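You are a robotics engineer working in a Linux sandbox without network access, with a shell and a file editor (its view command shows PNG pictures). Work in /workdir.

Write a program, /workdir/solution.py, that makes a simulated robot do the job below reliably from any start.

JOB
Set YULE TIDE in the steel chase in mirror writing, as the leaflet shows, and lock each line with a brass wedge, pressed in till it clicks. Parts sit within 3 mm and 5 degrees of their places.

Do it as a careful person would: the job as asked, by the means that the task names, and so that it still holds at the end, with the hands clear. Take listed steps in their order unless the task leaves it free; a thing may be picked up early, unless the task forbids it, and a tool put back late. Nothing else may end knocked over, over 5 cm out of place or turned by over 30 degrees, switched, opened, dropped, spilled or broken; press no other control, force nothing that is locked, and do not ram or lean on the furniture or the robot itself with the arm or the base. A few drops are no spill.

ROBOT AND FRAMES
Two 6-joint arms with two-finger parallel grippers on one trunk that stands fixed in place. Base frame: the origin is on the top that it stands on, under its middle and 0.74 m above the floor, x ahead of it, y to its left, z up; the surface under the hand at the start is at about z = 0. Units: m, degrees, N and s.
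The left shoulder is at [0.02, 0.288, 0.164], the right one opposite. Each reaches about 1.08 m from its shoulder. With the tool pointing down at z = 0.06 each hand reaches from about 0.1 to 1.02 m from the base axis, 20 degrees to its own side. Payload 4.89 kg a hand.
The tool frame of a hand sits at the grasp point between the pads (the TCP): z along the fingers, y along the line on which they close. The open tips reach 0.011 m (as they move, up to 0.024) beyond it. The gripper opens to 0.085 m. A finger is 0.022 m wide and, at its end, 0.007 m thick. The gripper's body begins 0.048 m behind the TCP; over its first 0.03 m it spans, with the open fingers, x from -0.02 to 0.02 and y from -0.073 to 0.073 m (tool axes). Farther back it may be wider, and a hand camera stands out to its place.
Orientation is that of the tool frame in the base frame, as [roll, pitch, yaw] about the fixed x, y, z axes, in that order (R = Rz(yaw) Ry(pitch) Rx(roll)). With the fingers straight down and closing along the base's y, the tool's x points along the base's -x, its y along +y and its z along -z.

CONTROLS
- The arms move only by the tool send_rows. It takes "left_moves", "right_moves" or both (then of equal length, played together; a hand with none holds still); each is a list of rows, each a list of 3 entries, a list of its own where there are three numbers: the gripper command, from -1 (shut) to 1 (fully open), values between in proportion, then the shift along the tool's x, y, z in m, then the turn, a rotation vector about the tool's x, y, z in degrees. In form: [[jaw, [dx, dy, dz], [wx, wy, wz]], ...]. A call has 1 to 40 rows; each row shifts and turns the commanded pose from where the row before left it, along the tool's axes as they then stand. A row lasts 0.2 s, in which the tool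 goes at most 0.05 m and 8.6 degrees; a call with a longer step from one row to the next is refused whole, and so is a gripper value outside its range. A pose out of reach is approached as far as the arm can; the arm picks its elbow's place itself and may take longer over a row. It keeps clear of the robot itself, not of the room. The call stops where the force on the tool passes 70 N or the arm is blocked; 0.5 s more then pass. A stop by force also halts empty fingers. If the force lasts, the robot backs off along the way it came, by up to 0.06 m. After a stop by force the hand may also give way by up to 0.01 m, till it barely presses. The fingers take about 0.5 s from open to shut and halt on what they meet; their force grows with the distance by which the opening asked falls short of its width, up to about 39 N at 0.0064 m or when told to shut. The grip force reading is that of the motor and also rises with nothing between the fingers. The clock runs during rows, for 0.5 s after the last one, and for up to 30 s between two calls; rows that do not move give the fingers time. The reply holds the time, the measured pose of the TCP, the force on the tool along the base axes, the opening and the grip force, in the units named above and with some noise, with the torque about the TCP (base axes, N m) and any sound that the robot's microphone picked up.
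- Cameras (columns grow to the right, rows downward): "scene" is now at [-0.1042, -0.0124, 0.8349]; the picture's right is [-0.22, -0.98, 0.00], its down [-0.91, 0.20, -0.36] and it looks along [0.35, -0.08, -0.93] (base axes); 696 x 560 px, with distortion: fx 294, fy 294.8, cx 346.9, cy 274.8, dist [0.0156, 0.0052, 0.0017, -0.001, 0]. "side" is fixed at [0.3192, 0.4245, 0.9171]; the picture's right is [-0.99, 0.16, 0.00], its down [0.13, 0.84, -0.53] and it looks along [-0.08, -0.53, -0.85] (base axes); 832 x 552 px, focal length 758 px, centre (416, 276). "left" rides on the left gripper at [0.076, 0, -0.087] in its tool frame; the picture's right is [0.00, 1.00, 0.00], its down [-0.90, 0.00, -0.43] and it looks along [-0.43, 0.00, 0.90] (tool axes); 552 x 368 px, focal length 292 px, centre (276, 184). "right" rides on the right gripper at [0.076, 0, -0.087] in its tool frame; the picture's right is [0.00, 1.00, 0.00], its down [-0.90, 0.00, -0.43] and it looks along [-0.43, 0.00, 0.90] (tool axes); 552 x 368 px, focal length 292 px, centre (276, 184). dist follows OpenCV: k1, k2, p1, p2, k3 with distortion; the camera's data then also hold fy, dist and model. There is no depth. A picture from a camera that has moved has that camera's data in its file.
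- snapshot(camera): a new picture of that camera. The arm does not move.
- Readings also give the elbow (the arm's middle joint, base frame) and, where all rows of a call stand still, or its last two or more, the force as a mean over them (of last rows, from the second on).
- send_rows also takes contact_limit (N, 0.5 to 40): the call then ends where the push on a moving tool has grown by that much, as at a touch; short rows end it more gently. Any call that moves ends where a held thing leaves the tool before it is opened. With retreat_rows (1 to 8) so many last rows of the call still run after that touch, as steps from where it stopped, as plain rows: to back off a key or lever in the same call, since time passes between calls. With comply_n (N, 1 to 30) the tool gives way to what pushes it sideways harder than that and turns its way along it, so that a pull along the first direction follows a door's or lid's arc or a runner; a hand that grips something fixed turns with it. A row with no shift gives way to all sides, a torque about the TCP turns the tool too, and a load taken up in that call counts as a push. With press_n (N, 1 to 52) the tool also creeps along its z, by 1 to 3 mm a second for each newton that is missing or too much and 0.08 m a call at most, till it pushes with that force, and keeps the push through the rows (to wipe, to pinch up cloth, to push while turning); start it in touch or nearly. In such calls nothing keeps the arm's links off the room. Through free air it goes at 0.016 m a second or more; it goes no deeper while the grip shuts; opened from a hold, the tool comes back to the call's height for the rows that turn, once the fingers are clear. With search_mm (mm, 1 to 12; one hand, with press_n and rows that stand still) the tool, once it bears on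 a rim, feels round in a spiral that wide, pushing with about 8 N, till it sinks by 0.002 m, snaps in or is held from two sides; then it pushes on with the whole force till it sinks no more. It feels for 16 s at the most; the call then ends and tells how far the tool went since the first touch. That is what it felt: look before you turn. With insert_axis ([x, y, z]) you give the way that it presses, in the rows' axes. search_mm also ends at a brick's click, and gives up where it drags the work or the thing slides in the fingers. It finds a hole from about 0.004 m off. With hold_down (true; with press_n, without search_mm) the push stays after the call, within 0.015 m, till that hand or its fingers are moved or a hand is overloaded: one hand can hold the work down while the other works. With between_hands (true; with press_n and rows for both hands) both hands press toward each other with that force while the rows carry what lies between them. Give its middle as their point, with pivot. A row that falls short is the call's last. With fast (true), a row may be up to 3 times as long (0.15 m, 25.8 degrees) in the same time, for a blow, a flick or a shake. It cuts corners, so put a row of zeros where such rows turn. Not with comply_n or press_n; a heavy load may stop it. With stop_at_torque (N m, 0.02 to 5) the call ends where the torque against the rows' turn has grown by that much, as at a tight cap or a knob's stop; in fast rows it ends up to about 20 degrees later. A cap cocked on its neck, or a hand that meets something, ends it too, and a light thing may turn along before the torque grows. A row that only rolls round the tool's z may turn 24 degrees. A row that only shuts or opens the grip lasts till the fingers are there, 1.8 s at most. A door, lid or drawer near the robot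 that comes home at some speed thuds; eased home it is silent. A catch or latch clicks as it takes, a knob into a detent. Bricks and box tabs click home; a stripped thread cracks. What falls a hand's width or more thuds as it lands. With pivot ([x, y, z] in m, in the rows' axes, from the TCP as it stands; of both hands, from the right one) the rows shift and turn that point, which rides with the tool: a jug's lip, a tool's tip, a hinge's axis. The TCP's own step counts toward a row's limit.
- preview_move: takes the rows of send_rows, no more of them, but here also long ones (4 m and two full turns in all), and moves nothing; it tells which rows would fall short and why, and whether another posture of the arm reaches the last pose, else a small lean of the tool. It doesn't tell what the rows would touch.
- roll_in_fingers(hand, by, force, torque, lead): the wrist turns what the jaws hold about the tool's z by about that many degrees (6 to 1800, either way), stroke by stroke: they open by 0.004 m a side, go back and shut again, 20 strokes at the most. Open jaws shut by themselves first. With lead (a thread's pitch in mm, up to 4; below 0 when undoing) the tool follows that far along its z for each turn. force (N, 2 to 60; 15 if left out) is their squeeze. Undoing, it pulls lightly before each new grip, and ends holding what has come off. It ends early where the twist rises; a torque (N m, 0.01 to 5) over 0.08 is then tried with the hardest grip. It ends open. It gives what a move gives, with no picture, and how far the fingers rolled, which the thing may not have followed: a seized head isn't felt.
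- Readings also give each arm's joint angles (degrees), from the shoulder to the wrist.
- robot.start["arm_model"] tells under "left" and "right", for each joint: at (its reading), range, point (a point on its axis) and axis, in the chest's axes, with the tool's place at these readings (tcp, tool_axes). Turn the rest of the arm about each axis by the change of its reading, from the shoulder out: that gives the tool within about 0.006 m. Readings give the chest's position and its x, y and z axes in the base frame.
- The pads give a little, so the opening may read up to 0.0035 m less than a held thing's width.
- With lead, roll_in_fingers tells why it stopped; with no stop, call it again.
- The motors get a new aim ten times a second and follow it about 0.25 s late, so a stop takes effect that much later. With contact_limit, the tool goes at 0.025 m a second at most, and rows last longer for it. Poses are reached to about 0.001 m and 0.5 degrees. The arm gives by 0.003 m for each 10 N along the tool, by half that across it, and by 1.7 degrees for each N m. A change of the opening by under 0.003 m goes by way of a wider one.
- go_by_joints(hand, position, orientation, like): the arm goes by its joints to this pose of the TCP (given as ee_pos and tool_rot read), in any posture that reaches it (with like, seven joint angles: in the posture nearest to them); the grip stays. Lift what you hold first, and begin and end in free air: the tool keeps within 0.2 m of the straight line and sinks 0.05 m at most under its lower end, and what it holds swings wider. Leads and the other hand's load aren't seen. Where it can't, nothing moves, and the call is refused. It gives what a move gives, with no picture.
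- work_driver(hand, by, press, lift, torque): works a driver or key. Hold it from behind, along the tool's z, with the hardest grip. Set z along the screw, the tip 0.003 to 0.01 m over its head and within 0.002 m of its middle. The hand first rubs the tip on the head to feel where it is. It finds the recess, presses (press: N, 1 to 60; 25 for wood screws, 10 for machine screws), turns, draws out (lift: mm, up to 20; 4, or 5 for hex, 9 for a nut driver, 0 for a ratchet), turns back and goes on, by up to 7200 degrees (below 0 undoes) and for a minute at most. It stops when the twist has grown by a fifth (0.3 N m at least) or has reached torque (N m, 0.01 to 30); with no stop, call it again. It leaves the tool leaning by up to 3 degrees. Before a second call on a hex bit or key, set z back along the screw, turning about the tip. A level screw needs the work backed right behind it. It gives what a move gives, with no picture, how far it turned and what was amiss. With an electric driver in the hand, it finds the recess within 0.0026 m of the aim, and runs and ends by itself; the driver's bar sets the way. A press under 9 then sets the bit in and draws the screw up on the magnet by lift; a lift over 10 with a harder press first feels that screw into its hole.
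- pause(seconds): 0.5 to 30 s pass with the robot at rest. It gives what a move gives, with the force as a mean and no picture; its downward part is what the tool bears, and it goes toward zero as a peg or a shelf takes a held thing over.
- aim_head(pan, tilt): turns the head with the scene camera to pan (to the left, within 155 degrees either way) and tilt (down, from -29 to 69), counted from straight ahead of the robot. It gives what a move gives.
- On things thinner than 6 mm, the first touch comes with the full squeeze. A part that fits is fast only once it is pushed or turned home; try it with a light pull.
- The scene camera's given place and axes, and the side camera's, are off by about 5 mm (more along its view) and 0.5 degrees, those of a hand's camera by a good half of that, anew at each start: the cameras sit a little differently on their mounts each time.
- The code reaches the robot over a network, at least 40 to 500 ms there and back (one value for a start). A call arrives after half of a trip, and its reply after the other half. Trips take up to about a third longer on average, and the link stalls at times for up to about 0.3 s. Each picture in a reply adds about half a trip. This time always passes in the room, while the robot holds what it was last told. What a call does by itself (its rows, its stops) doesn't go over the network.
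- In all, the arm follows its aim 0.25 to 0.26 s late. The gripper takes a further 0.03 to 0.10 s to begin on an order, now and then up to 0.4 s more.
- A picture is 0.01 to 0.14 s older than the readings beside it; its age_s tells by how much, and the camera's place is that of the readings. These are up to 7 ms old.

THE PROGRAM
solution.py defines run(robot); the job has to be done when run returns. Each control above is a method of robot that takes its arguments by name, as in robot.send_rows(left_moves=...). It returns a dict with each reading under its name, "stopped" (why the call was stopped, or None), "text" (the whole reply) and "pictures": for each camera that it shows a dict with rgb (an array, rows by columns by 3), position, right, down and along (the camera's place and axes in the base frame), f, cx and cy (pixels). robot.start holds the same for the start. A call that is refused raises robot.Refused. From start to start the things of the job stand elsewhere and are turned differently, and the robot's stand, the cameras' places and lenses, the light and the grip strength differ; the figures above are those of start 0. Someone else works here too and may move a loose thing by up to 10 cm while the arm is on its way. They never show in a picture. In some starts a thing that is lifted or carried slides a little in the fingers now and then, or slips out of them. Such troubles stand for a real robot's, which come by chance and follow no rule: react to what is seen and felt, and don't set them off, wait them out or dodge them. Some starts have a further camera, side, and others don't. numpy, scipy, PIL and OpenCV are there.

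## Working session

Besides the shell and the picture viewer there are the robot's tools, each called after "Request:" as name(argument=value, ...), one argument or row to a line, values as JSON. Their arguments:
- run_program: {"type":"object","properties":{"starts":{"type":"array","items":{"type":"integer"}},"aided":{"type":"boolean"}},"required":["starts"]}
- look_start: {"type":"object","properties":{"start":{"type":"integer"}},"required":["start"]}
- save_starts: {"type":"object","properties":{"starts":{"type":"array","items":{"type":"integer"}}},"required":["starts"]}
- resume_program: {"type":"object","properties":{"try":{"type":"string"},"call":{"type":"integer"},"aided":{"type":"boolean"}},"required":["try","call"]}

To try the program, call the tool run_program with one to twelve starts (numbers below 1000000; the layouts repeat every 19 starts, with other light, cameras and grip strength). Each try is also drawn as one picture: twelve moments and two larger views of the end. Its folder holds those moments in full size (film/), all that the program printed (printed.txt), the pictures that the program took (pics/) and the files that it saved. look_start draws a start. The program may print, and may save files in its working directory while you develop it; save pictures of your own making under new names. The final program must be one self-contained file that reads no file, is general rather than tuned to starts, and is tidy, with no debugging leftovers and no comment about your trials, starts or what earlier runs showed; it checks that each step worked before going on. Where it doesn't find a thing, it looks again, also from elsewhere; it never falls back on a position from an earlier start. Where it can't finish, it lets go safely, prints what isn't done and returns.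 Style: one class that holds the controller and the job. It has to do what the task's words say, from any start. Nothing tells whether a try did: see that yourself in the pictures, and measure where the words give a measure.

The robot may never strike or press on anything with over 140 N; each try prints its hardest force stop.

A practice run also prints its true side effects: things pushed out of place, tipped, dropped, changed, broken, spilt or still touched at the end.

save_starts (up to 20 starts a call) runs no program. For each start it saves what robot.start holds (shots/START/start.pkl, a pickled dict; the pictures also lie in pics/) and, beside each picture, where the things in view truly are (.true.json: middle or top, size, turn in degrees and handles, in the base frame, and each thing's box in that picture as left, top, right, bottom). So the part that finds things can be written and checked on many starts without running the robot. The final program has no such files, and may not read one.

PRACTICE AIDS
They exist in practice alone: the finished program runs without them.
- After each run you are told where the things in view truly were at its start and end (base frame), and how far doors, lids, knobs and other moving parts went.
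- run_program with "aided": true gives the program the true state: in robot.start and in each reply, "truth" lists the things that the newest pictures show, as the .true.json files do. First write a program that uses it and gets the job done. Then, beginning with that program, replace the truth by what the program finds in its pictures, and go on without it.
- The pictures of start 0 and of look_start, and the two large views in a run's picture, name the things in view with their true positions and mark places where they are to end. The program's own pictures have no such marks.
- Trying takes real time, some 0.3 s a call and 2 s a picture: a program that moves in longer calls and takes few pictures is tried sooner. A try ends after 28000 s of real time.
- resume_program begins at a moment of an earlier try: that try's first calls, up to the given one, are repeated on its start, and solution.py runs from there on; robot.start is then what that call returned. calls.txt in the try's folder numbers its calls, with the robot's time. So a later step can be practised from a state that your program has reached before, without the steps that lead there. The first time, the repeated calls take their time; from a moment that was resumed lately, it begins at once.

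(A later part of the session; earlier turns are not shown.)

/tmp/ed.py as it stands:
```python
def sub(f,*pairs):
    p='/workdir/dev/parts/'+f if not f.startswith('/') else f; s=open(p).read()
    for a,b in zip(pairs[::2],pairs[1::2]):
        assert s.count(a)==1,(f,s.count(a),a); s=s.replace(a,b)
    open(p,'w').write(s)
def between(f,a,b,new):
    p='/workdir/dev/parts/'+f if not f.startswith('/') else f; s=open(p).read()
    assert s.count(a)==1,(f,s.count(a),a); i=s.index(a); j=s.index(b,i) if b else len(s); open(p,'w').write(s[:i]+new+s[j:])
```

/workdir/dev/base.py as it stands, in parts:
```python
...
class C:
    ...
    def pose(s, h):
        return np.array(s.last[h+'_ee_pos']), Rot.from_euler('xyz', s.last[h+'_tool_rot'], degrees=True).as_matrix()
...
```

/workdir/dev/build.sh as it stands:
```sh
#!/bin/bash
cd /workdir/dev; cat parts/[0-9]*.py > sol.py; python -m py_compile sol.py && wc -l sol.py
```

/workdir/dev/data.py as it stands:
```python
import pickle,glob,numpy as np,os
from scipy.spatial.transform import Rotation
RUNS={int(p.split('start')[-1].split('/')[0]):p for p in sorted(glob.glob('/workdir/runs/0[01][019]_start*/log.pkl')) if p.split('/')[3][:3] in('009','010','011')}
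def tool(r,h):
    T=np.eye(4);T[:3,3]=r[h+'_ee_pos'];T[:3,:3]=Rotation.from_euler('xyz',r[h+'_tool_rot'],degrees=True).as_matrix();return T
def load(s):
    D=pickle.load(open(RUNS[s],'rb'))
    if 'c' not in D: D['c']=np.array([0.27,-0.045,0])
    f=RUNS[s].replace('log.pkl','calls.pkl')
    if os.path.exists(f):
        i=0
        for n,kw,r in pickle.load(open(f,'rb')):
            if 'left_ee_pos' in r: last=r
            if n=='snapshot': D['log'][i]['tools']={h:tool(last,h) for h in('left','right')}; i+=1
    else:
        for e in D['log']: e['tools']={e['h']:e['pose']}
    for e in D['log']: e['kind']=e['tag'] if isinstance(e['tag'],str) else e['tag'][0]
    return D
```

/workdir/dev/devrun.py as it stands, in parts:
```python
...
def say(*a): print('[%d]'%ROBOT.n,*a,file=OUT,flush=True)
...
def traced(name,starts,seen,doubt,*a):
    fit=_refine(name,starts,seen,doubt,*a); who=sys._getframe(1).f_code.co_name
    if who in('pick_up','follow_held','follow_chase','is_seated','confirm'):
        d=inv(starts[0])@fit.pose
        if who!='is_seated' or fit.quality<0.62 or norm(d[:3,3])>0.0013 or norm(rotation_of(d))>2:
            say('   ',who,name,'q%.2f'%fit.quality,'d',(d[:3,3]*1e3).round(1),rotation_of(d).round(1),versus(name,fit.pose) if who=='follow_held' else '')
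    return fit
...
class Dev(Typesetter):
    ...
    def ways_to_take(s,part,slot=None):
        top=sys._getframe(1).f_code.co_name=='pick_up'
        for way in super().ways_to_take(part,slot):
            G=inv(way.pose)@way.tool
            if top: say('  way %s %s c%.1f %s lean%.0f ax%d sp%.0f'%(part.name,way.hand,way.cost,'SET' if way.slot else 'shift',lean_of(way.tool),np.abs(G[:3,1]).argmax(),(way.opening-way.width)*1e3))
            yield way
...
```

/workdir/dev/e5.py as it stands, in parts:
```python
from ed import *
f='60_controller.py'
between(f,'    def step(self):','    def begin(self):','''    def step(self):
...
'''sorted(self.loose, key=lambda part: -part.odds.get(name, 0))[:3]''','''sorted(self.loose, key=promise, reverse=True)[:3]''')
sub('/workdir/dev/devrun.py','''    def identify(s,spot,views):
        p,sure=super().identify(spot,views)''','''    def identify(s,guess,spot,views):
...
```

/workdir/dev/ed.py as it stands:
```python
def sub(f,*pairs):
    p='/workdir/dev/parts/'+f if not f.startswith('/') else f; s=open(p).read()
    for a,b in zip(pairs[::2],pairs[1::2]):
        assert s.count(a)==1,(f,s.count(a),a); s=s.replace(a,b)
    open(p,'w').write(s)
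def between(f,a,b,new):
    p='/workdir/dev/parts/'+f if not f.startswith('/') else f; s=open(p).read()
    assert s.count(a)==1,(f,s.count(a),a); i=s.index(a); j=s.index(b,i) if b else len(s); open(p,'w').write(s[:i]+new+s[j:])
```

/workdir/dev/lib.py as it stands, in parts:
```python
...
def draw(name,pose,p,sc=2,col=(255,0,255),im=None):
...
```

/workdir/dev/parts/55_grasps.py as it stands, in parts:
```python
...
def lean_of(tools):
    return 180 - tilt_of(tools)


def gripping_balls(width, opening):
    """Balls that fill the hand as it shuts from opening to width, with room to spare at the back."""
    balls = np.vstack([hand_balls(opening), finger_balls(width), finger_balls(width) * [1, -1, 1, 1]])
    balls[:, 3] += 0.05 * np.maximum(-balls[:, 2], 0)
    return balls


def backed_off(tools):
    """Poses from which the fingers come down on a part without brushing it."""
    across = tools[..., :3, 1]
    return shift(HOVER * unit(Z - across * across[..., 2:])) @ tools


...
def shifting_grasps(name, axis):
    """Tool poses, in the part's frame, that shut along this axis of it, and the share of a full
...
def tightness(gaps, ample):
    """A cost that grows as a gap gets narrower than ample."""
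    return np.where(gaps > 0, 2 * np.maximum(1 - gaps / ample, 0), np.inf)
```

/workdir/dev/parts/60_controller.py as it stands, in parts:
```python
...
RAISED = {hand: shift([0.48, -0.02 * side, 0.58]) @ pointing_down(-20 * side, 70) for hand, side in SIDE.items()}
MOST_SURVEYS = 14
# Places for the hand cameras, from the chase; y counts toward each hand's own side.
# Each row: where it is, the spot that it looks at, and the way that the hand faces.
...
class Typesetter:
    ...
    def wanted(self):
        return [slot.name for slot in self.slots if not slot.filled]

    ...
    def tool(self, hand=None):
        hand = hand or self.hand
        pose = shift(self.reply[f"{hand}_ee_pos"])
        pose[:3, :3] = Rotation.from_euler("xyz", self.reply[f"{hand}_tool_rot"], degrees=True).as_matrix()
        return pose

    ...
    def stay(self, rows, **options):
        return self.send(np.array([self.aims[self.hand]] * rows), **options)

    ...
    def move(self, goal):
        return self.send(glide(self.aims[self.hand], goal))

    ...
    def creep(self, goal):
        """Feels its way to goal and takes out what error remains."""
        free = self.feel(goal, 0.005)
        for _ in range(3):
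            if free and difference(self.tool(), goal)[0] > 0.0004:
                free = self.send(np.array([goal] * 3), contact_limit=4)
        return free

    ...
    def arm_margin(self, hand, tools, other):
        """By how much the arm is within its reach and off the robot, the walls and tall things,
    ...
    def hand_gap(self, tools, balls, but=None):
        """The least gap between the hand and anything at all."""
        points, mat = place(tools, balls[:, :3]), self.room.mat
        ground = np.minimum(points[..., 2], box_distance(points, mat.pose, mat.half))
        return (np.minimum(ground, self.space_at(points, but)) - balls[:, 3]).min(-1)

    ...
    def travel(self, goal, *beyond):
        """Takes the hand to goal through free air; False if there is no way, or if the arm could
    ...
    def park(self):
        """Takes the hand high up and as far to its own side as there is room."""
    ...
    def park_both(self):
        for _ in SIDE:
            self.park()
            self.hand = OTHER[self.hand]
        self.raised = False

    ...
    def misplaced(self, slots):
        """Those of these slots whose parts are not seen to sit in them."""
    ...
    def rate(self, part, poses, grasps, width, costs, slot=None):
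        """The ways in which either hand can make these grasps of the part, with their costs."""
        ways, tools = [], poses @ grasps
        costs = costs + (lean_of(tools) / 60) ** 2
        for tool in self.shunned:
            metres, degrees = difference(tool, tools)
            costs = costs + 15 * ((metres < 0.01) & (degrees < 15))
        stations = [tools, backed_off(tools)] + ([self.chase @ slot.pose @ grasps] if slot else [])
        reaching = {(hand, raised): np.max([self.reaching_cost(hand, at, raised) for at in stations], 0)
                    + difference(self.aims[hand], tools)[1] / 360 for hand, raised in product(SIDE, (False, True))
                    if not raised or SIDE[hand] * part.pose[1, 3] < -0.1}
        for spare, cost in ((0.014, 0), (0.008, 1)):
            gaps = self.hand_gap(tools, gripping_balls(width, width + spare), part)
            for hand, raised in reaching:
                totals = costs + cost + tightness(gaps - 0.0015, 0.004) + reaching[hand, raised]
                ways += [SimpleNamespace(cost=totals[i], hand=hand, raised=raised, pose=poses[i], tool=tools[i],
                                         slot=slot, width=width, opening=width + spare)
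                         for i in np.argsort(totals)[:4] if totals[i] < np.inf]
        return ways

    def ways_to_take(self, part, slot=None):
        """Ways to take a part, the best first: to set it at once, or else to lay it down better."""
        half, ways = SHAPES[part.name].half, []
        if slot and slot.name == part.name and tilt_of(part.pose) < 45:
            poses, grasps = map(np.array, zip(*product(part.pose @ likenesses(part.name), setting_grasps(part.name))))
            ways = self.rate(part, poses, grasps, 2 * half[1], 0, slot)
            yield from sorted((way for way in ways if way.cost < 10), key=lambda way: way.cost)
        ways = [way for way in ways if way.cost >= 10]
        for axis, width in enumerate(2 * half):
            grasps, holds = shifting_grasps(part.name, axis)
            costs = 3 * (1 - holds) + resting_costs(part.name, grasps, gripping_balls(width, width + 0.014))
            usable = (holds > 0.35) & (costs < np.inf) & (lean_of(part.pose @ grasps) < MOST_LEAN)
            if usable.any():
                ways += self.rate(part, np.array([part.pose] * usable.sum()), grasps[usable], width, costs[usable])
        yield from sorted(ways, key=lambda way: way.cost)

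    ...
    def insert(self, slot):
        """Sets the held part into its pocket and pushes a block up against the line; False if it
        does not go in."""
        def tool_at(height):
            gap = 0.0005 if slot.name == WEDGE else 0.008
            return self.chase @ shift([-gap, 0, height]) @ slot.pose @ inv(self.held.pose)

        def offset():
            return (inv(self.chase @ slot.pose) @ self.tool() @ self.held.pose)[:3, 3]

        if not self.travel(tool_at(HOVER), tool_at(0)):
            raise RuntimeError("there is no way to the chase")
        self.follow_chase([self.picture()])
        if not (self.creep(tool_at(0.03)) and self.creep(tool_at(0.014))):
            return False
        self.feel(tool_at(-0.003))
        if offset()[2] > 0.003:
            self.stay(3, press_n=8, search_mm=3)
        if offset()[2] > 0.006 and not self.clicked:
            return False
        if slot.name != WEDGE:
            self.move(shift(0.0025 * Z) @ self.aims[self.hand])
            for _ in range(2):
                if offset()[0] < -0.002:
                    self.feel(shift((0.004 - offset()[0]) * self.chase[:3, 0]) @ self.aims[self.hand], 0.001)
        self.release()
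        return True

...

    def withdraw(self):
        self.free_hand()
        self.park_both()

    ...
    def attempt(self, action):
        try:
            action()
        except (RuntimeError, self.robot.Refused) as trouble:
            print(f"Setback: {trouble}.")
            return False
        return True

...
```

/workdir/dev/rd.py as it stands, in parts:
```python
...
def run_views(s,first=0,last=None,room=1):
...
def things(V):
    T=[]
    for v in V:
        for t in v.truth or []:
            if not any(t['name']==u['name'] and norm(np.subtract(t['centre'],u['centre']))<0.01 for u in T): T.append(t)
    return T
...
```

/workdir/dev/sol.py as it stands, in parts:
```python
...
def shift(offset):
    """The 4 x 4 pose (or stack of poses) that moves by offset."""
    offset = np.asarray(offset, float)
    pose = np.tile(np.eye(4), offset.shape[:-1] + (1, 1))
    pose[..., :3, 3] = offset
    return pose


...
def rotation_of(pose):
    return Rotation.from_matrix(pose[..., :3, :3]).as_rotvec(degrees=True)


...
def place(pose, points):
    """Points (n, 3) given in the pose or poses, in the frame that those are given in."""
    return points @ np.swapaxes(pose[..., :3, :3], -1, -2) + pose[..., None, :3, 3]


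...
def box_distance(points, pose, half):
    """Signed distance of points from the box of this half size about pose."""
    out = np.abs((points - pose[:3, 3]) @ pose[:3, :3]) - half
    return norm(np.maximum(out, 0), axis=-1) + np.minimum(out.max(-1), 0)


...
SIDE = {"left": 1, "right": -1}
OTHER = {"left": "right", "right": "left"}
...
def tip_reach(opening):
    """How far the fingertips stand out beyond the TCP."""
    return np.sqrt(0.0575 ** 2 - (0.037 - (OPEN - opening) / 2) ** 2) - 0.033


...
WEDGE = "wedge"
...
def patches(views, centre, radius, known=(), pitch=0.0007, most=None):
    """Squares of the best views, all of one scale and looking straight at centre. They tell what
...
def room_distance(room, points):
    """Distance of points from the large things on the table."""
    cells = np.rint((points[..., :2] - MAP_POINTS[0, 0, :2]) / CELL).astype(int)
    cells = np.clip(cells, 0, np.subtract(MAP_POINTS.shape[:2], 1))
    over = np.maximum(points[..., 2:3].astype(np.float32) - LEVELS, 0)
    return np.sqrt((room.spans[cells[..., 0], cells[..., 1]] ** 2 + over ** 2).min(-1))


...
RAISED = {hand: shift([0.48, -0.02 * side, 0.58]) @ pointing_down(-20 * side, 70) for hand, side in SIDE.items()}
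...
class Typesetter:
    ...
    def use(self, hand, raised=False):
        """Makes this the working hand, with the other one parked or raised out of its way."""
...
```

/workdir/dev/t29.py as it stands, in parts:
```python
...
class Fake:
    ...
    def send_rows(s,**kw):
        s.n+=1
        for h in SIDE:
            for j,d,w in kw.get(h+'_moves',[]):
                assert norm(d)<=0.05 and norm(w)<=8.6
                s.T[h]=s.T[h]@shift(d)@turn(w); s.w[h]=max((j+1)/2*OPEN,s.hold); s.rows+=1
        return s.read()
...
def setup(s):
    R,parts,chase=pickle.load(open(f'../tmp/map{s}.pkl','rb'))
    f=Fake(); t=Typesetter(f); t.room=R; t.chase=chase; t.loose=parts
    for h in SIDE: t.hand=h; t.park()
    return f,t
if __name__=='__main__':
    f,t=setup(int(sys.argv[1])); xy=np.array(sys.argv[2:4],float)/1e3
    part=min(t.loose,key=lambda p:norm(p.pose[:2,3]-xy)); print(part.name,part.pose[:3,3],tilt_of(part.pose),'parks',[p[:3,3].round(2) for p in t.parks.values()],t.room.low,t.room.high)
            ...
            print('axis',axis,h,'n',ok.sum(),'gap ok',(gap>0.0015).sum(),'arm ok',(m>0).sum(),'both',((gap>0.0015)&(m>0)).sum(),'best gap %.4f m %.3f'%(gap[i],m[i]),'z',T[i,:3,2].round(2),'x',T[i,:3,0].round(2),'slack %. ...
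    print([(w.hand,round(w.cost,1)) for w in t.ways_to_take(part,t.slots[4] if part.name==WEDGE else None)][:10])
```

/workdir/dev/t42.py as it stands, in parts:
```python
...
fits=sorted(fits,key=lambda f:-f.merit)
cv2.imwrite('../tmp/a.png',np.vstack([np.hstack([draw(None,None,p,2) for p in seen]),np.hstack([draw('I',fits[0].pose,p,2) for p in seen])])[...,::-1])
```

```bash
cd /workdir/dev; python - <<'E'
from ed import *
sub('/workdir/dev/t29.py','''    R,parts,chase=pickle.load(open(f'../tmp/map{s}.pkl','rb'))
''','''    R,parts,chase=pickle.load(open(f'../tmp/map{s}.pkl' if isinstance(s,int) else s,'rb'))[:3]
''','''    for h in SIDE: t.hand=h; t.park()
''','''    t.park_both()
''','''f,t=setup(int(sys.argv[1]))''','''f,t=setup(int(sys.argv[1]) if sys.argv[1].isdigit() else sys.argv[1])''',
'''        for h in SIDE:
            m=np.minimum(t.arm_margin(h,T),t.arm_margin(h,backed_off(T)))''','''        for h,P in product(SIDE,(t.parks,RAISED)):
            m=np.minimum(t.arm_margin(h,T,P[OTHER[h]]),t.arm_margin(h,backed_off(T),P[OTHER[h]]))''',
'''print([(w.hand,round(w.cost,1)) for w in t.ways_to_take(part,t.slots[4] if part.name==WEDGE else None)][:10])''',
'''W=list(islice(t.ways_to_take(part,[q for q in t.slots if q.name==part.name][0]),10)); print([(w.hand,w.raised,round(float(w.cost),1)) for w in W])
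    for w in W[:3]: t.use(w.hand,w.raised); print(t.raised,t.travel(backed_off(w.tool),w.tool),f.rows)''')
sub('/workdir/dev/devrun.py','''say('  way %s %s c%.1f %s lean%.0f ax%d sp%.0f'%(part.name,way.hand,''','''say('  way %s %s c%.1f %s lean%.0f ax%d sp%.0f'%(part.name,way.hand+'^'*way.raised,''')
E
for a in "015_start9/room1.pkl 309 -352" "015_start0/room1.pkl 239 -412" "015_start16/room1.pkl 232 317" "015_start18/room1.pkl 211 -398" "015_start10/room1.pkl 160 -304"; do echo == $a; python t29.py ../runs/$a | cut -c1-200; done
```

```text
== 015_start9/room1.pkl 309 -352
I [ 0.3087 -0.3527  0.007 ] 89.99999999999999 parks [array([0.42, 0.39, 0.31]), array([ 0.42, -0.45,  0.31])] [-1.    -0.719] [0.656 0.551]
axis 1 left n 599 gap ok 0 arm ok 271 both 0 best gap 0.0000 m 0.018 z [ 0.   -0.5  -0.87] x [ 0.01 -0.87  0.5 ] slack 0.033
axis 1 left n 599 gap ok 0 arm ok 271 both 0 best gap 0.0000 m 0.033 z [ 0.   -0.5  -0.87] x [ 0.01 -0.87  0.5 ] slack 0.033
axis 1 right n 599 gap ok 0 arm ok 341 both 0 best gap 0.0000 m 0.021 z [ 0.   -0.5  -0.87] x [ 0.01 -0.87  0.5 ] slack 0.049
axis 1 right n 599 gap ok 0 arm ok 341 both 0 best gap 0.0000 m 0.021 z [ 0.   -0.5  -0.87] x [ 0.01 -0.87  0.5 ] slack 0.049
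axis 2 left n 958 gap ok 0 arm ok 109 both 0 best gap -0.0113 m -0.031 z [-0.5  -0.   -0.87] x [ 0.87  0.01 -0.5 ] slack 0.039
axis 2 left n 958 gap ok 0 arm ok 298 both 0 best gap -0.0092 m -0.031 z [ 0.64  0.   -0.77] x [0.77 0.   0.64] slack 0.056
axis 2 right n 958 gap ok 0 arm ok 275 both 0 best gap -0.0113 m -0.006 z [-0.5  -0.   -0.87] x [ 0.87  0.01 -0.5 ] slack -0.006
axis 2 right n 958 gap ok 0 arm ok 275 both 0 best gap -0.0113 m -0.006 z [-0.5  -0.   -0.87] x [ 0.87  0.01 -0.5 ] slack -0.006
[]
== 015_start0/room1.pkl 239 -412
wedge [ 0.238  -0.4109  0.0095] 1.7075472925031877e-06 parks [array([0.42, 0.39, 0.31]), array([ 0.42, -0.45,  0.31])] [-1.    -0.716] [0.656 0.551]
axis 0 left n 1242 gap ok 31 arm ok 0 both 0 best gap -0.0011 m -0.005 z [-0.  0. -1.] x [ 0.16 -0.99 -0.  ] slack 0.000
axis 0 left n 1242 gap ok 31 arm ok 390 both 0 best gap 0.0037 m -0.000 z [ 0.1  -0.63 -0.77] x [ 0.12 -0.76  0.64] slack -0.000
axis 0 right n 1242 gap ok 31 arm ok 26 both 0 best gap 0.0005 m -0.017 z [ 0.12 -0.76 -0.64] x [ 0.1  -0.63  0.77] slack -0.017
axis 0 right n 1242 gap ok 31 arm ok 26 both 0 best gap 0.0005 m -0.017 z [ 0.12 -0.76 -0.64] x [ 0.1  -0.63  0.77] slack -0.017
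axis 1 left n 713 gap ok 382 arm ok 41 both 28 best gap 0.0083 m 0.029 z [-0.17 -0.03 -0.98] x [ 0.97  0.16 -0.17] slack 0.048
axis 1 left n 713 gap ok 382 arm ok 271 both 116 best gap 0.0135 m 0.035 z [-0. -0. -1.] x [ 0.99  0.16 -0.  ] slack 0.051
axis 1 right n 713 gap ok 382 arm ok 164 both 12 best gap 0.0057 m 0.010 z [-0.34 -0.05 -0.94] x [-0.93 -0.15  0.34] slack 0.020
axis 1 right n 713 gap ok 382 arm ok 164 both 12 best gap 0.0057 m 0.010 z [-0.34 -0.05 -0.94] x [-0.93 -0.15  0.34] slack 0.020
[('left', True, 5.5), ('left', True, 5.5), ('left', True, 6.5), ('left', True, 6.5), ('right', False, 13.4), ('right', False, 13.6), ('right', False, 13.8), ('right', False, 13.9), ('left', False, 14.
True True 62
True True 63
True True 64
== 015_start16/room1.pkl 232 317
D [0.2318 0.3169 0.017 ] 13.561711162172788 parks [array([0.42, 0.45, 0.31]), array([ 0.42, -0.45,  0.31])] [-1.    -0.662] [0.653 0.602]
axis 0 left n 1220 gap ok 407 arm ok 593 both 0 best gap 0.0011 m -0.009 z [-0.13 -0.12 -0.98] x [-0.75  0.66  0.02] slack -0.009
axis 0 left n 1220 gap ok 407 arm ok 593 both 0 best gap 0.0011 m -0.009 z [-0.13 -0.12 -0.98] x [-0.75  0.66  0.02] slack -0.009
axis 0 right n 1220 gap ok 407 arm ok 179 both 0 best gap -0.0035 m -0.014 z [-0.26 -0.   -0.97] x [-0.71  0.67  0.19] slack 0.109
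axis 0 right n 1220 gap ok 407 arm ok 541 both 81 best gap 0.0097 m 0.040 z [-0.   -0.23 -0.97] x [ 0.76 -0.63  0.15] slack 0.070
axis 1 left n 1194 gap ok 613 arm ok 0 both 0 best gap 0.0079 m -0.029 z [-0.   -0.23 -0.97] x [ 0.65  0.74 -0.18] slack -0.029
axis 1 left n 1194 gap ok 613 arm ok 0 both 0 best gap 0.0079 m -0.029 z [-0.   -0.23 -0.97] x [ 0.65  0.74 -0.18] slack -0.029
axis 1 right n 1194 gap ok 613 arm ok 27 both 0 best gap 0.0079 m -0.003 z [-0.   -0.23 -0.97] x [ 0.65  0.74 -0.18] slack 0.015
axis 1 right n 1194 gap ok 613 arm ok 612 both 507 best gap 0.0110 m 0.021 z [-0.11 -0.36 -0.93] x [-0.64 -0.69  0.34] slack 0.041
[('right', True, 6.4), ('right', True, 6.7), ('right', True, 7.4), ('right', True, 7.7), ('right', True, 15.8), ('right', True, 15.8), ('right', True, 15.9), ('right', True, 15.9), ('right', True, 16.
True True 63
True True 89
True True 115
== 015_start18/room1.pkl 211 -398
T [ 0.2106 -0.3988  0.0195] 21.173503835756293 parks [array([0.42, 0.33, 0.31]), array([ 0.42, -0.45,  0.31])] [-1.   -0.74] [0.653 0.52 ]
axis 0 left n 1108 gap ok 568 arm ok 0 both 0 best gap -0.0012 m -0.037 z [-0.47  0.14 -0.87] x [ 0.8   0.48 -0.36] slack -0.002
axis 0 left n 1108 gap ok 568 arm ok 0 both 0 best gap -0.0081 m -0.026 z [-0.61  0.06 -0.79] x [ 0.71  0.5  -0.5 ] slack 0.007
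axis 0 right n 1108 gap ok 568 arm ok 400 both 5 best gap 0.0033 m 0.011 z [-0.47  0.14 -0.87] x [ 0.8   0.48 -0.36] slack 0.046
axis 0 right n 1108 gap ok 568 arm ok 400 both 5 best gap 0.0033 m 0.011 z [-0.47  0.14 -0.87] x [ 0.8   0.48 -0.36] slack 0.046
axis 1 left n 1164 gap ok 707 arm ok 0 both 0 best gap 0.0162 m -0.016 z [ 0.05  0.21 -0.98] x [ 0.36 -0.92 -0.17] slack -0.016
axis 1 left n 1164 gap ok 707 arm ok 0 both 0 best gap 0.0148 m -0.015 z [ 0.05  0.21 -0.98] x [-0.36  0.92  0.17] slack 0.008
axis 1 right n 1164 gap ok 707 arm ok 0 both 0 best gap -0.0088 m -0.033 z [-0.19  0.75 -0.64] x [-0.31  0.57  0.76] slack 0.045
axis 1 right n 1164 gap ok 707 arm ok 0 both 0 best gap -0.0088 m -0.033 z [-0.19  0.75 -0.64] x [-0.31  0.57  0.76] slack 0.045
[('right', False, 15.0), ('right', False, 15.5), ('right', False, 15.6), ('right', False, 16.0), ('right', False, 16.0), ('right', False, 16.4), ('right', False, 16.5), ('right', False, 16.9)]
False True 22
False True 24
False True 24
== 015_start10/room1.pkl 160 -304
wedge [ 0.16   -0.3057  0.0095] 0.0 parks [array([0.42, 0.45, 0.31]), array([ 0.42, -0.33,  0.31])] [-1.   -0.52] [0.704 0.599]
axis 0 left n 1242 gap ok 727 arm ok 73 both 55 best gap 0.0075 m 0.009 z [-0.5   0.01 -0.87] x [ 0.87 -0.01 -0.5 ] slack 0.091
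axis 0 left n 1242 gap ok 727 arm ok 442 both 283 best gap 0.0107 m 0.029 z [-0.34  0.   -0.94] x [ 0.94 -0.01 -0.34] slack 0.100
axis 0 right n 1242 gap ok 727 arm ok 0 both 0 best gap 0.0045 m -0.013 z [-0.34  0.   -0.94] x [ 0.94 -0.01 -0.34] slack -0.013
axis 0 right n 1242 gap ok 727 arm ok 0 both 0 best gap 0.0045 m -0.013 z [-0.34  0.   -0.94] x [ 0.94 -0.01 -0.34] slack -0.013
axis 1 left n 713 gap ok 508 arm ok 0 both 0 best gap -0.0107 m -0.048 z [-0.01 -0.77 -0.64] x [ 0.01  0.64 -0.77] slack 0.112
axis 1 left n 713 gap ok 508 arm ok 238 both 211 best gap 0.0104 m 0.026 z [-0.   -0.34 -0.94] x [ 0.01  0.94 -0.34] slack 0.155
axis 1 right n 713 gap ok 508 arm ok 67 both 0 best gap 0.0024 m -0.001 z [-0.01 -0.77 -0.64] x [-0.01 -0.64  0.77] slack 0.079
axis 1 right n 713 gap ok 508 arm ok 67 both 0 best gap 0.0024 m -0.001 z [-0.01 -0.77 -0.64] x [-0.01 -0.64  0.77] slack 0.079
[('left', True, 6.1), ('left', True, 6.6), ('left', True, 7.1), ('left', True, 7.6), ('left', False, 13.9), ('left', False, 13.9), ('left', False, 14.1), ('left', False, 14.1), ('left', False, 14.9), 
True True 71
True True 72
True True 73
```

```bash
cd /workdir/dev; grep -n -i "wedge" ../runs/015_start9/trace.txt | cut -c1-230 | sed -n 1,24p; cat > t44.py <<'E'
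from rd import *
F='../runs/015_start9'
V,chase=run_views(F,0,700)
spot=np.array([0.309,-0.352,0.008]); seen=patches(V,spot,0.07,most=8)
for t in things(V):
    if 'tray' in t['name'] or 'mat' in t['name'] or norm(t['centre']-spot)<0.02: print(t)
ims=[draw(None,None,p,2) for p in seen]
cv2.imwrite('../tmp/a.png',np.vstack([np.hstack(ims[:4]),np.hstack(ims[4:])])[...,::-1])
R=pickle.load(open(F+'/room1.pkl','rb'))[0]
for y in np.arange(-0.33,-0.385,-0.003): print('%.3f'%y,'%.4f'%room_distance(R,np.array([0.309,y,0.02])),'%.4f'%box_distance(np.array([0.309,y,0.005]),R.mat.pose,R.mat.half))
E
python t44.py
```

```text
1:[134] SURVEY 1 cpu 41 chase [ 0.2696 -0.045 ] -90.11 V(399,-275 t0 q0.89) U(410,-140 t0 q0.84) F(319,-195 t0 q0.88) E(414,-195 t0 q0.81) Y(434,-28 t0 q0.82) P(229,106 t0 q0.77) D(432,121 t0 q0.67) T(141,-174 t0 q0.74) E(167,122 
43:[357]   identify 2 wedge t19 q0.76 sure [ 0.155 -0.268  0.014] {} | true wedge t24 err [-3.6 -1.  -3.1] dyaw 1.0
45:[368]   identify 2 wedge t20 q0.75 sure [ 0.156 -0.267  0.015] {} | true wedge t24 err [-2.8 -0.5 -2.2] dyaw 0.9
46:[373]   identify 3 wedge t20 q0.83 sure [ 0.157 -0.267  0.016] {} | true wedge t24 err [-2.1 -0.  -1.1] dyaw 1.4
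47:[373]   way wedge right c11.7 shift lean31 ax0 sp14
48:[378]     pick_up wedge q0.64 d [ 0.5 -0.   0. ] [-0.  -0.1  0.4] 
49:[390] LAID wedge [ 0.216 -0.222  0.018] t0 lean50
50:[399]   identify 2 wedge t0 q0.81 sure [ 0.215 -0.222  0.018] {} | true wedge t0 err [-0.6 -0.3 -0.5] dyaw -1.0
51:[399]   way wedge right c1.8 SET lean0 ax1 sp14
52:[405]     pick_up wedge q0.45 d [ 0.4 -0.   0. ] [ 0.   0.  -1.9] 
53:[412] INSERT wedge right clock 734
89:[685] SURVEY 2 cpu 24 chase [ 0.2696 -0.045 ] -90.11 V(399,-275 t0 q0.96) F(319,-195 t0 q0.91) D(421,214 t0 q0.68) P(229,106 t0 q0.74) E(167,122 t0 q0.66) wedge(309,-352 t90 q0.56)
108:[777]   identify 2 wedge t94 q0.86 sure [ 0.307 -0.352  0.009] {} | true wedge t90 err [-1.6 -0.1  1. ] dyaw 7.5
109:[781]   identify 3 wedge t90 q0.88 sure [ 0.308 -0.353  0.008] {} | true wedge t90 err [-1.3 -0.6  0. ] dyaw 0.2
110:[787]   identify 4 wedge t90 q0.79 sure [ 0.308 -0.353  0.008] {} | true wedge t90 err [-1.2 -0.6  0. ] dyaw 0.2
111:[787] SETBACK there is no way to take the wedge
112:[798]   identify 2 wedge t96 q0.77 sure [ 0.307 -0.352  0.009] {} | true wedge t90 err [-1.5  0.3  1.2] dyaw 24.4
113:[802]   identify 3 wedge t90 q0.79 sure [ 0.308 -0.352  0.008] {} | true wedge t90 err [-1.1 -0.3  0. ] dyaw 0.2
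114:[808]   identify 4 wedge t90 q0.72 sure [ 0.308 -0.352  0.008] {} | true wedge t90 err [-1.  -0.3  0. ] dyaw 0.2
115:[808] SETBACK there is no way to take the wedge
116:[819]   identify 2 wedge t97 q0.74 sure [ 0.308 -0.352  0.009] {} | true wedge t90 err [-1.5  0.3  1. ] dyaw 21.7
117:[823]   identify 3 wedge t90 q0.79 sure [ 0.308 -0.352  0.008] {} | true wedge t90 err [-1.  -0.4  0. ] dyaw 0.2
118:[829]   identify 4 wedge t90 q0.72 sure [ 0.308 -0.352  0.008] {} | true wedge t90 err [-1.  -0.3  0. ] dyaw 0.2
119:[829] SETBACK there is no way to take the wedge
{'name': 'brass wedge', 'centre': [0.309, -0.352, 0.008], 'size': [0.016, 0.042, 0.019], 'yaw': 90.0, 'tilt': 90, 'foot_top_z': [0.0, 0.016]}
{'name': 'white shirt tray', 'centre': [0.405, 0.375, 0.025], 'size': [0.2, 0.25, 0.05], 'yaw': -90.0, 'tilt': 0, 'foot_top_z': [0.0, 0.05]}
{'name': 'grey shirt tray', 'centre': [0.405, -0.466, 0.025], 'size': [0.2, 0.25, 0.05], 'yaw': -90.0, 'tilt': 0, 'foot_top_z': [0.0, 0.05]}
-0.330 0.0354 -0.0040
-0.333 0.0324 -0.0040
-0.336 0.0294 -0.0040
-0.339 0.0264 -0.0040
-0.342 0.0240 -0.0015
-0.345 0.0210 0.0015
-0.348 0.0180 0.0045
-0.351 0.0150 0.0075
-0.354 0.0120 0.0105
-0.357 0.0090 0.0135
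-0.360 0.0060 0.0165
-0.363 0.0030 0.0195
-0.366 0.0000 0.0225
-0.369 0.0000 0.0255
-0.372 0.0000 0.0285
-0.375 0.0000 0.0315
-0.378 0.0000 0.0345
-0.381 0.0000 0.0375
-0.384 0.0000 0.0405
```

View /workdir/tmp/a.png

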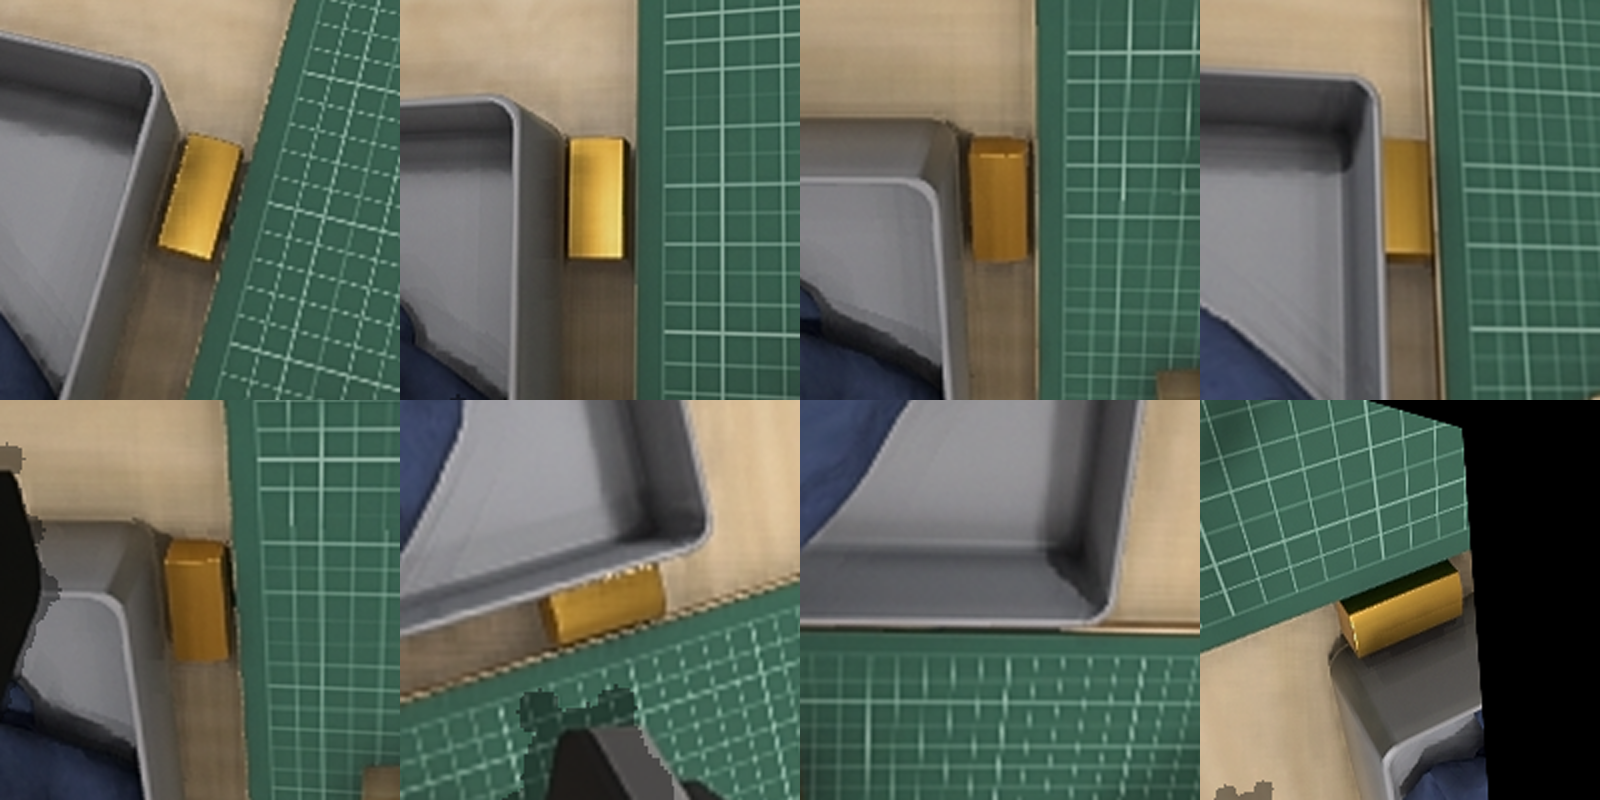

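```bash
cd /workdir/dev; python t29.py ../runs/015_start9/room2.pkl 309 -352 | cut -c1-200; cat > t45.py <<'E'
from t29 import *
f,t=setup('../runs/015_start9/room2.pkl')
print(t.room.mat.half*2,t.room.mat.pose[:2,3],t.chase[:2,3])
part=[p for p in t.loose if p.name==WEDGE][0]
for w in islice(t.ways_to_take(part,t.slots[4]),6):
    G=inv(w.pose)@w.tool
    print(w.hand,'%.1f'%w.cost,'lean %.0f'%lean_of(w.tool),'tip',place(w.tool,np.array([[0,0,tip_reach(w.width)]]))[0],t.hand_gap(w.tool[None],gripping_balls(w.width,w.opening),part))
E
python t45.py
```

```text
wedge [ 0.3091 -0.3519  0.008 ] 89.99999999999999 parks [array([0.42, 0.39, 0.31]), array([ 0.42, -0.45,  0.31])] [-1.    -0.707] [0.653 0.551]
axis 1 left n 626 gap ok 0 arm ok 305 both 0 best gap 0.0000 m 0.017 z [-0.   -0.64 -0.77] x [-0.01 -0.77  0.64] slack 0.032
axis 1 left n 626 gap ok 0 arm ok 305 both 0 best gap 0.0000 m 0.030 z [-0.   -0.64 -0.77] x [-0.01 -0.77  0.64] slack 0.032
axis 1 right n 626 gap ok 0 arm ok 367 both 0 best gap 0.0000 m -0.001 z [-0.   -0.64 -0.77] x [-0.01 -0.77  0.64] slack 0.059
axis 1 right n 626 gap ok 0 arm ok 367 both 0 best gap 0.0000 m -0.001 z [-0.   -0.64 -0.77] x [-0.01 -0.77  0.64] slack 0.059
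axis 2 left n 1078 gap ok 0 arm ok 139 both 0 best gap -0.0113 m -0.029 z [ 0.34 -0.   -0.94] x [-0.94  0.01 -0.34] slack 0.106
axis 2 left n 1078 gap ok 0 arm ok 348 both 0 best gap -0.0077 m -0.029 z [ 0.64 -0.   -0.77] x [-0.77  0.01 -0.64] slack 0.056
axis 2 right n 1078 gap ok 0 arm ok 325 both 0 best gap -0.0117 m -0.039 z [ 0.17 -0.   -0.98] x [-0.98  0.01 -0.17] slack -0.038
axis 2 right n 1078 gap ok 0 arm ok 325 both 0 best gap -0.0117 m -0.039 z [ 0.17 -0.   -0.98] x [-0.98  0.01 -0.17] slack -0.038
[]
[0.594 0.297 0.018] [ 0.315  -0.0465] [ 0.2696 -0.045 ]
```

```bash
cd /workdir/dev; cat > t45.py <<'E'
from t29 import *
f,t=setup('../runs/015_start9/room2.pkl')
part=[p for p in t.loose if p.name==WEDGE][0]
H=((t.room.spans==0)*LEVELS).max(-1)
i=np.searchsorted(MAP_X,np.arange(0.27,0.36,0.01)); j=np.searchsorted(MAP_Y,np.arange(-0.354,-0.40,-0.003)); print(MAP_Y[j]); print((H[np.ix_(i,j)]*1000).round().astype(int))
width=2*SHAPES[WEDGE].half[1]; g,hold=shifting_grasps(WEDGE,1); T=part.pose@g; B=gripping_balls(width,width+0.008)
ok=(hold>0.2)&(lean_of(T)<35); T=T[ok]; hold=hold[ok]
P=place(T,B[:,:3]); gm=(np.minimum(P[...,2],box_distance(P,t.room.mat.pose,t.room.mat.half))-B[:,3]); gr=room_distance(t.room,P)-B[:,3]
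for k in np.argsort(-np.minimum(gm.min(1),gr.min(1))-hold*0.003)[:14]:
    print('hold %.2f lean %.0f'%(hold[k],lean_of(T[k])),'mat %.4f room %.4f'%(gm[k].min(),gr[k].min()),B[gr[k].argmin()],P[k,gr[k].argmin()])
E
python t45.py
```

```text
[-0.354 -0.357 -0.36  -0.363 -0.366 -0.369 -0.372 -0.375 -0.378 -0.381 -0.384 -0.387 -0.39  -0.393 -0.396 -0.399]
[[  0   0   0   0   0   0   0   0   0   0   0   0   0   0   0   0]
 [  0   0   0   0   0  60  60  60  60  60  60  60  60  60  60  60]
 [  0   0   0   0  60  60  75  75  75  75  75  75  75  75  75  75]
 [  0   0   0   0  60  60  75  75  75  75  90  75  90  75  90  75]
 [  0   0   0   0  60  60  75  75  75  90  90  90  90  90  90  90]
 [  0   0   0   0  60  60  75  75  75  90  90  90 105 105 105 105]
 [  0   0   0   0  60  60  75  75  75  90  90  90 105 105 105 120]
 [  0   0   0   0  60  60  75  75  75  90  90  90  90  90  75  75]
 [  0   0   0   0  60  60  75  75  75  90  90  90  75  75  75  60]]
hold 1.00 lean 20 mat -0.0004 room 0.0000 [0.011  0.0248 0.0212 0.    ] [ 0.2842 -0.3654  0.01  ]
hold 1.00 lean 20 mat -0.0004 room 0.0000 [-0.011   0.0248  0.0212  0.    ] [ 0.3338 -0.3657  0.01  ]
hold 0.72 lean 30 mat 0.0009 room 0.0000 [0.011  0.0248 0.0212 0.    ] [ 0.2842 -0.366   0.0154]
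hold 0.72 lean 30 mat 0.0009 room 0.0000 [-0.011   0.0248  0.0212  0.    ] [ 0.3338 -0.3663  0.0154]
hold 0.33 lean 10 mat 0.0010 room 0.0028 [-0.012   0.0268 -0.0246  0.0092] [ 0.3359 -0.3551  0.0603]
hold 0.33 lean 10 mat 0.0010 room 0.0028 [ 0.012  -0.0268 -0.0246  0.0092] [ 0.3359 -0.3551  0.0603]
hold 1.00 lean 30 mat -0.0002 room -0.0010 [ 0.007  -0.0288  0.0172  0.004 ] [ 0.3378 -0.3629  0.0134]
hold 1.00 lean 30 mat -0.0002 room -0.0010 [-0.007   0.0288  0.0172  0.004 ] [ 0.3378 -0.3629  0.0134]
hold 1.00 lean 20 mat -0.0011 room -0.0010 [ 0.007  -0.0248  0.0184  0.004 ] [ 0.3338 -0.3617  0.0094]
hold 1.00 lean 20 mat -0.0011 room -0.0010 [-0.007   0.0248  0.0184  0.004 ] [ 0.3338 -0.3617  0.0094]
hold 0.97 lean 20 mat 0.0003 room -0.0010 [ 0.007  -0.0288  0.0172  0.004 ] [ 0.3378 -0.3636  0.0114]
hold 0.97 lean 20 mat 0.0003 room -0.0010 [-0.007   0.0288  0.0172  0.004 ] [ 0.3378 -0.3636  0.0114]
hold 0.58 lean 30 mat 0.0006 room 0.0000 [0.011  0.0248 0.0212 0.    ] [ 0.2842 -0.365   0.0171]
hold 0.58 lean 30 mat 0.0006 room 0.0000 [-0.011   0.0248  0.0212  0.    ] [ 0.3338 -0.3653  0.0171]
```

```bash
cd /workdir/dev; python - <<'E'
from ed import *
f='60_controller.py'
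sub(f,'tightness(gaps - 0.0015, 0.004) + reaching','2 * tightness(gaps - 0.0003, 0.005) + reaching',
'(holds > 0.35)','(holds > 0.3)',
'''    def withdraw(self):
''','''    def withdraw(self):
''')
E
./build.sh; for a in "015_start9/room2.pkl 309 -352" "015_start18/room1.pkl 211 -398"; do python t29.py ../runs/$a | tail -4 | cut -c1-200; done
```

```text
1459 sol.py
[('right', False, 27.4), ('right', False, 27.5), ('left', False, 27.5), ('left', False, 27.5), ('right', False, 27.8), ('right', False, 27.8), ('left', False, 28.0), ('left', False, 28.0), ('right', F
False True 27
False True 57
False True 96
[('right', False, 15.0), ('right', False, 16.0), ('right', False, 16.0), ('right', False, 16.3), ('right', False, 16.5), ('right', False, 16.9), ('right', False, 17.2), ('right', False, 17.4)]
False True 22
False True 22
False True 24
```

```bash
cd /workdir; grep -h "is_seated" runs/015_start*/trace.txt | cut -c1-100 | head -50; for s in 14 15; do grep -B12 -A8 "not in its place" runs/015_start$s/trace.txt | cut -c1-170; echo; done
```

```text
[672]     is_seated D q0.91 d [0.8 1.3 0. ] [ 0.   0.  -0.3] 
[437]     is_seated I q0.77 d [1.1 0.8 0. ] [0.  0.  0.2] 
[217]     is_seated U q0.80 d [-0.4  1.3  0. ] [ 0.  0. -0.] 
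[306]     is_seated E q0.74 d [-1.2  1.4  0. ] [ 0.   0.  -0.1] 
[320]     is_seated L q0.73 d [-1.6 -1.6  0. ] [0.  0.  0.2] 
[392]     is_seated E q0.78 d [-1.5 -1.4  0. ] [0.  0.  0.4] 
[528]     is_seated I q0.63 d [ 1.6 -0.4  0. ] [0.  0.  0.1] 
[619]     is_seated E q0.84 d [ 1.7 -0.5  0. ] [ 0.   0.  -0.2] 
[175]     is_seated Y q0.81 d [-1.   0.9  0. ] [0.  0.  0.7] 
[678]     is_seated D q0.19 d [0.5 0.5 0. ] [0.  0.  1.8] 
[682]     is_seated D q0.21 d [ 0.4 -0.1  0. ] [ 0.  0. -0.] 
[686]     is_seated D q0.19 d [0.7 0.1 0. ] [0.  0.  0.9] 
[288]     is_seated L q0.89 d [-0.6  1.3  0. ] [0.  0.  0.6] 
[334]     is_seated E q0.74 d [-4.4 -0.3  0. ] [0.  0.  0.7] 
[340]     is_seated E q0.74 d [-4.6 -0.   0. ] [0.  0.  0.5] 
[344]     is_seated E q0.77 d [-4.9  0.1  0. ] [0.  0.  0.7] 
[390]     is_seated E q0.85 d [-0.7  1.1  0. ] [ 0.  0. -0.] 
[638]     is_seated E q0.84 d [-2.   0.3  0. ] [0.  0.  0.7] 
[765]     is_seated I q0.66 d [ 1.1 -0.8  0. ] [0.  0.  0.5] 
[376]     is_seated E q0.77 d [-1.6  0.3  0. ] [0.  0.  0.2] 
[558]     is_seated D q0.79 d [ 1.3 -1.   0. ] [ 0.   0.  -0.1] 
[627]     is_seated E q0.77 d [ 0.5 -1.5  0. ] [0.  0.  0.6] 
[477]     is_seated L q0.74 d [-2.   0.6  0. ] [0.  0.  0.6] 
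[340]     is_seated E q0.71 d [-1.4 -1.   0. ] [ 0.   0.  -0.1] 
[227]     is_seated U q0.82 d [-1.5 -1.9  0. ] [ 0.  0. -0.] 
[348]     is_seated E q0.81 d [-0.6 -1.6  0. ] [ 0.   0.  -0.4] 
[557]     is_seated I q0.57 d [ 1.8 -0.4  0. ] [0.  0.  0.3] 
[768]     is_seated E q0.79 d [ 1.  -1.8  0. ] [0. 0. 0.] 
[657]     follow_chase chase q1.10 d [0.1 0.7 0. ] [0.  0.  0.1] 
[665]      feel False [-7.9  0.6  8.2] [ 0.3 -0.  -0.2] [2.1, -0.4, -0.7] 
[666]      search True [-9.4  1.  -1.4] [-0.8 -0.3 -0.4] [-10.0, -5.2, 8.7] 
[668]      feel False [-10.    0.9  -1.2] [-0.9  0.3 -0.2] [-3.1, 1.0, 0.6] 
[669]      feel False [-10.    0.9  -1.2] [-0.9  0.3 -0.2] [-3.9, 0.8, 0.9] 
[678]     follow_chase chase q1.05 d [ 0.2 -0.3  0. ] [0.  0.  0.1] 
[678]     is_seated D q0.19 d [0.5 0.5 0. ] [0.  0.  1.8] 
[682]     follow_chase chase q1.00 d [ 0.1 -0.   0. ] [0.  0.  0.1] 
[682]     is_seated D q0.21 d [ 0.4 -0.1  0. ] [ 0.  0. -0.] 
[686]     follow_chase chase q1.02 d [ 0.1 -0.2  0. ] [0.  0.  0.1] 
[686]     is_seated D q0.19 d [0.7 0.1 0. ] [0.  0.  0.9] 
[690]     follow_chase chase q0.95 d [-0.  -0.6  0. ] [0.  0.  0.2] 
[690] SETBACK the D is not in its place
[699]   identify 2 D t0 q0.86 sure [0.285 0.016 0.024] {} | true D t0 err [-1.  -0.2 -0.5] dyaw -0.3
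[699]   way D right c1.8 SET lean0 ax1 sp14
[704]     pick_up D q0.89 d [-0.3 -0.2  0. ] [0.  0.  0.2] 
[711] INSERT D right clock 1068
[715]     follow_chase chase q1.07 d [ 0.1 -0.6  0. ] [0. 0. 0.] 
[724]      feel False [-7.2 -0.9 10. ] [0.1 0.  0.3] [-0.6, -0.6, 0.5] 
[725] stopped: stopped in row 3 (right hand): it sank and bears again, or is held from two sides; the commanded pose is now t
[725]      search False [-6.6  0.6  0. ] [ 0.  -0.1  0.4] [-0.3, 0.1, 0.7] stopped in row 3 (right hand): it sank and bears again, or is held from two sides; the com

[315]     follow_chase chase q1.02 d [ 0.1 -0.5  0. ] [0.  0.  0.1] 
[323]      feel False [-8.5  0.5  4.1] [ 0.   0.1 -0. ] [0.5, 0.3, 0.9] 
[324]      search True [-4.1  0.8  3.5] [0.1 1.2 1. ] [-5.6, 1.6, 8.6] 
[326]      feel False [-2.5  1.   4. ] [0.2 0.9 0.9] [-2.2, -1.9, 2.0] 
[327]      feel False [-2.7  1.   4. ] [-0.1  0.9  0.9] [-5.5, -0.9, 4.2] 
[334]     follow_chase chase q1.02 d [ 0.5 -0.3  0. ] [ 0.  0. -0.] 
[334]     is_seated E q0.74 d [-4.4 -0.3  0. ] [0.  0.  0.7] 
[340]     follow_chase chase q0.94 d [0.1 0.4 0. ] [ 0.   0.  -0.1] 
[340]     is_seated E q0.74 d [-4.6 -0.   0. ] [0.  0.  0.5] 
[344]     follow_chase chase q0.96 d [-0.1  0.3  0. ] [ 0.   0.  -0.1] 
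[344]     is_seated E q0.77 d [-4.9  0.1  0. ] [0.  0.  0.7] 
[348]     follow_chase chase q0.95 d [0.  0.4 0. ] [0.  0.  0.1] 
[348] SETBACK the E is not in its place
[357]   identify 2 E t0 q0.82 sure [0.354 0.045 0.024] {} | true E t0 err [-0.2  1.5 -0.5] dyaw -0.1
[357]   way E left c1.8 SET lean0 ax1 sp14
[362]     pick_up E q0.86 d [-0.1  0.9  0. ] [ 0.  0. -0.] 
[369] INSERT E left clock 507
[372]     follow_chase chase q0.93 d [0.3 0.8 0. ] [0. 0. 0.] 
[381]      feel False [-7.7  0.9  0.4] [ 0.2  0.3 -0.1] [0.2, 0.5, 1.3] 
[383]      feel False [-0.2  0.8  2.8] [ 0.2  0.4 -0.1] [0.2, 1.3, 0.0] 
[390]     follow_chase chase q1.02 d [0.2 1.  0. ] [ 0.   0.  -0.1] 
```

```bash
cd /workdir/dev; python - <<'E'
from ed import *
f='60_controller.py'
sub(f,'''            self.stay(3, press_n=8, search_mm=3)
''','''            self.stay(3, press_n=8, search_mm=3)
            self.move(shift(ARM_GIVE * self.reply[f"{self.hand}_wrist_force"]) @ self.aims[self.hand])
''',
'''MOST_SURVEYS = 14
''','''ARM_GIVE = np.array([0.00015, 0.00015, 0.0003])   # m for each N, with the tool pointing down
MOST_SURVEYS = 14
''',
'''    def withdraw(self):
''','''    def read_over(self):
        for slot in self.misplaced(self.slots):
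            slot.filled = False

    def withdraw(self):
''',
'''        for _ in range(3):
            if self.attempt(self.withdraw):''','''        if not self.wanted():
            self.attempt(self.read_over)
        for _ in range(3):
            if self.attempt(self.withdraw):''')
sub('/workdir/dev/devrun.py',"if who!='is_seated' or fit.quality<0.62 or norm(d[:3,3])>0.0013 or norm(rotation_of(d))>2:","if who!='is_seated' or fit.quality<0.62 or norm(d[:3,3])>0.0017 or norm(rotation_of(d))>2:")
E
./build.sh; cat ../solution.py
```

```text
1467 sol.py
import sys
sys.path.insert(0,'/workdir/dev')
import devrun
def run(robot): devrun.run(robot)
```

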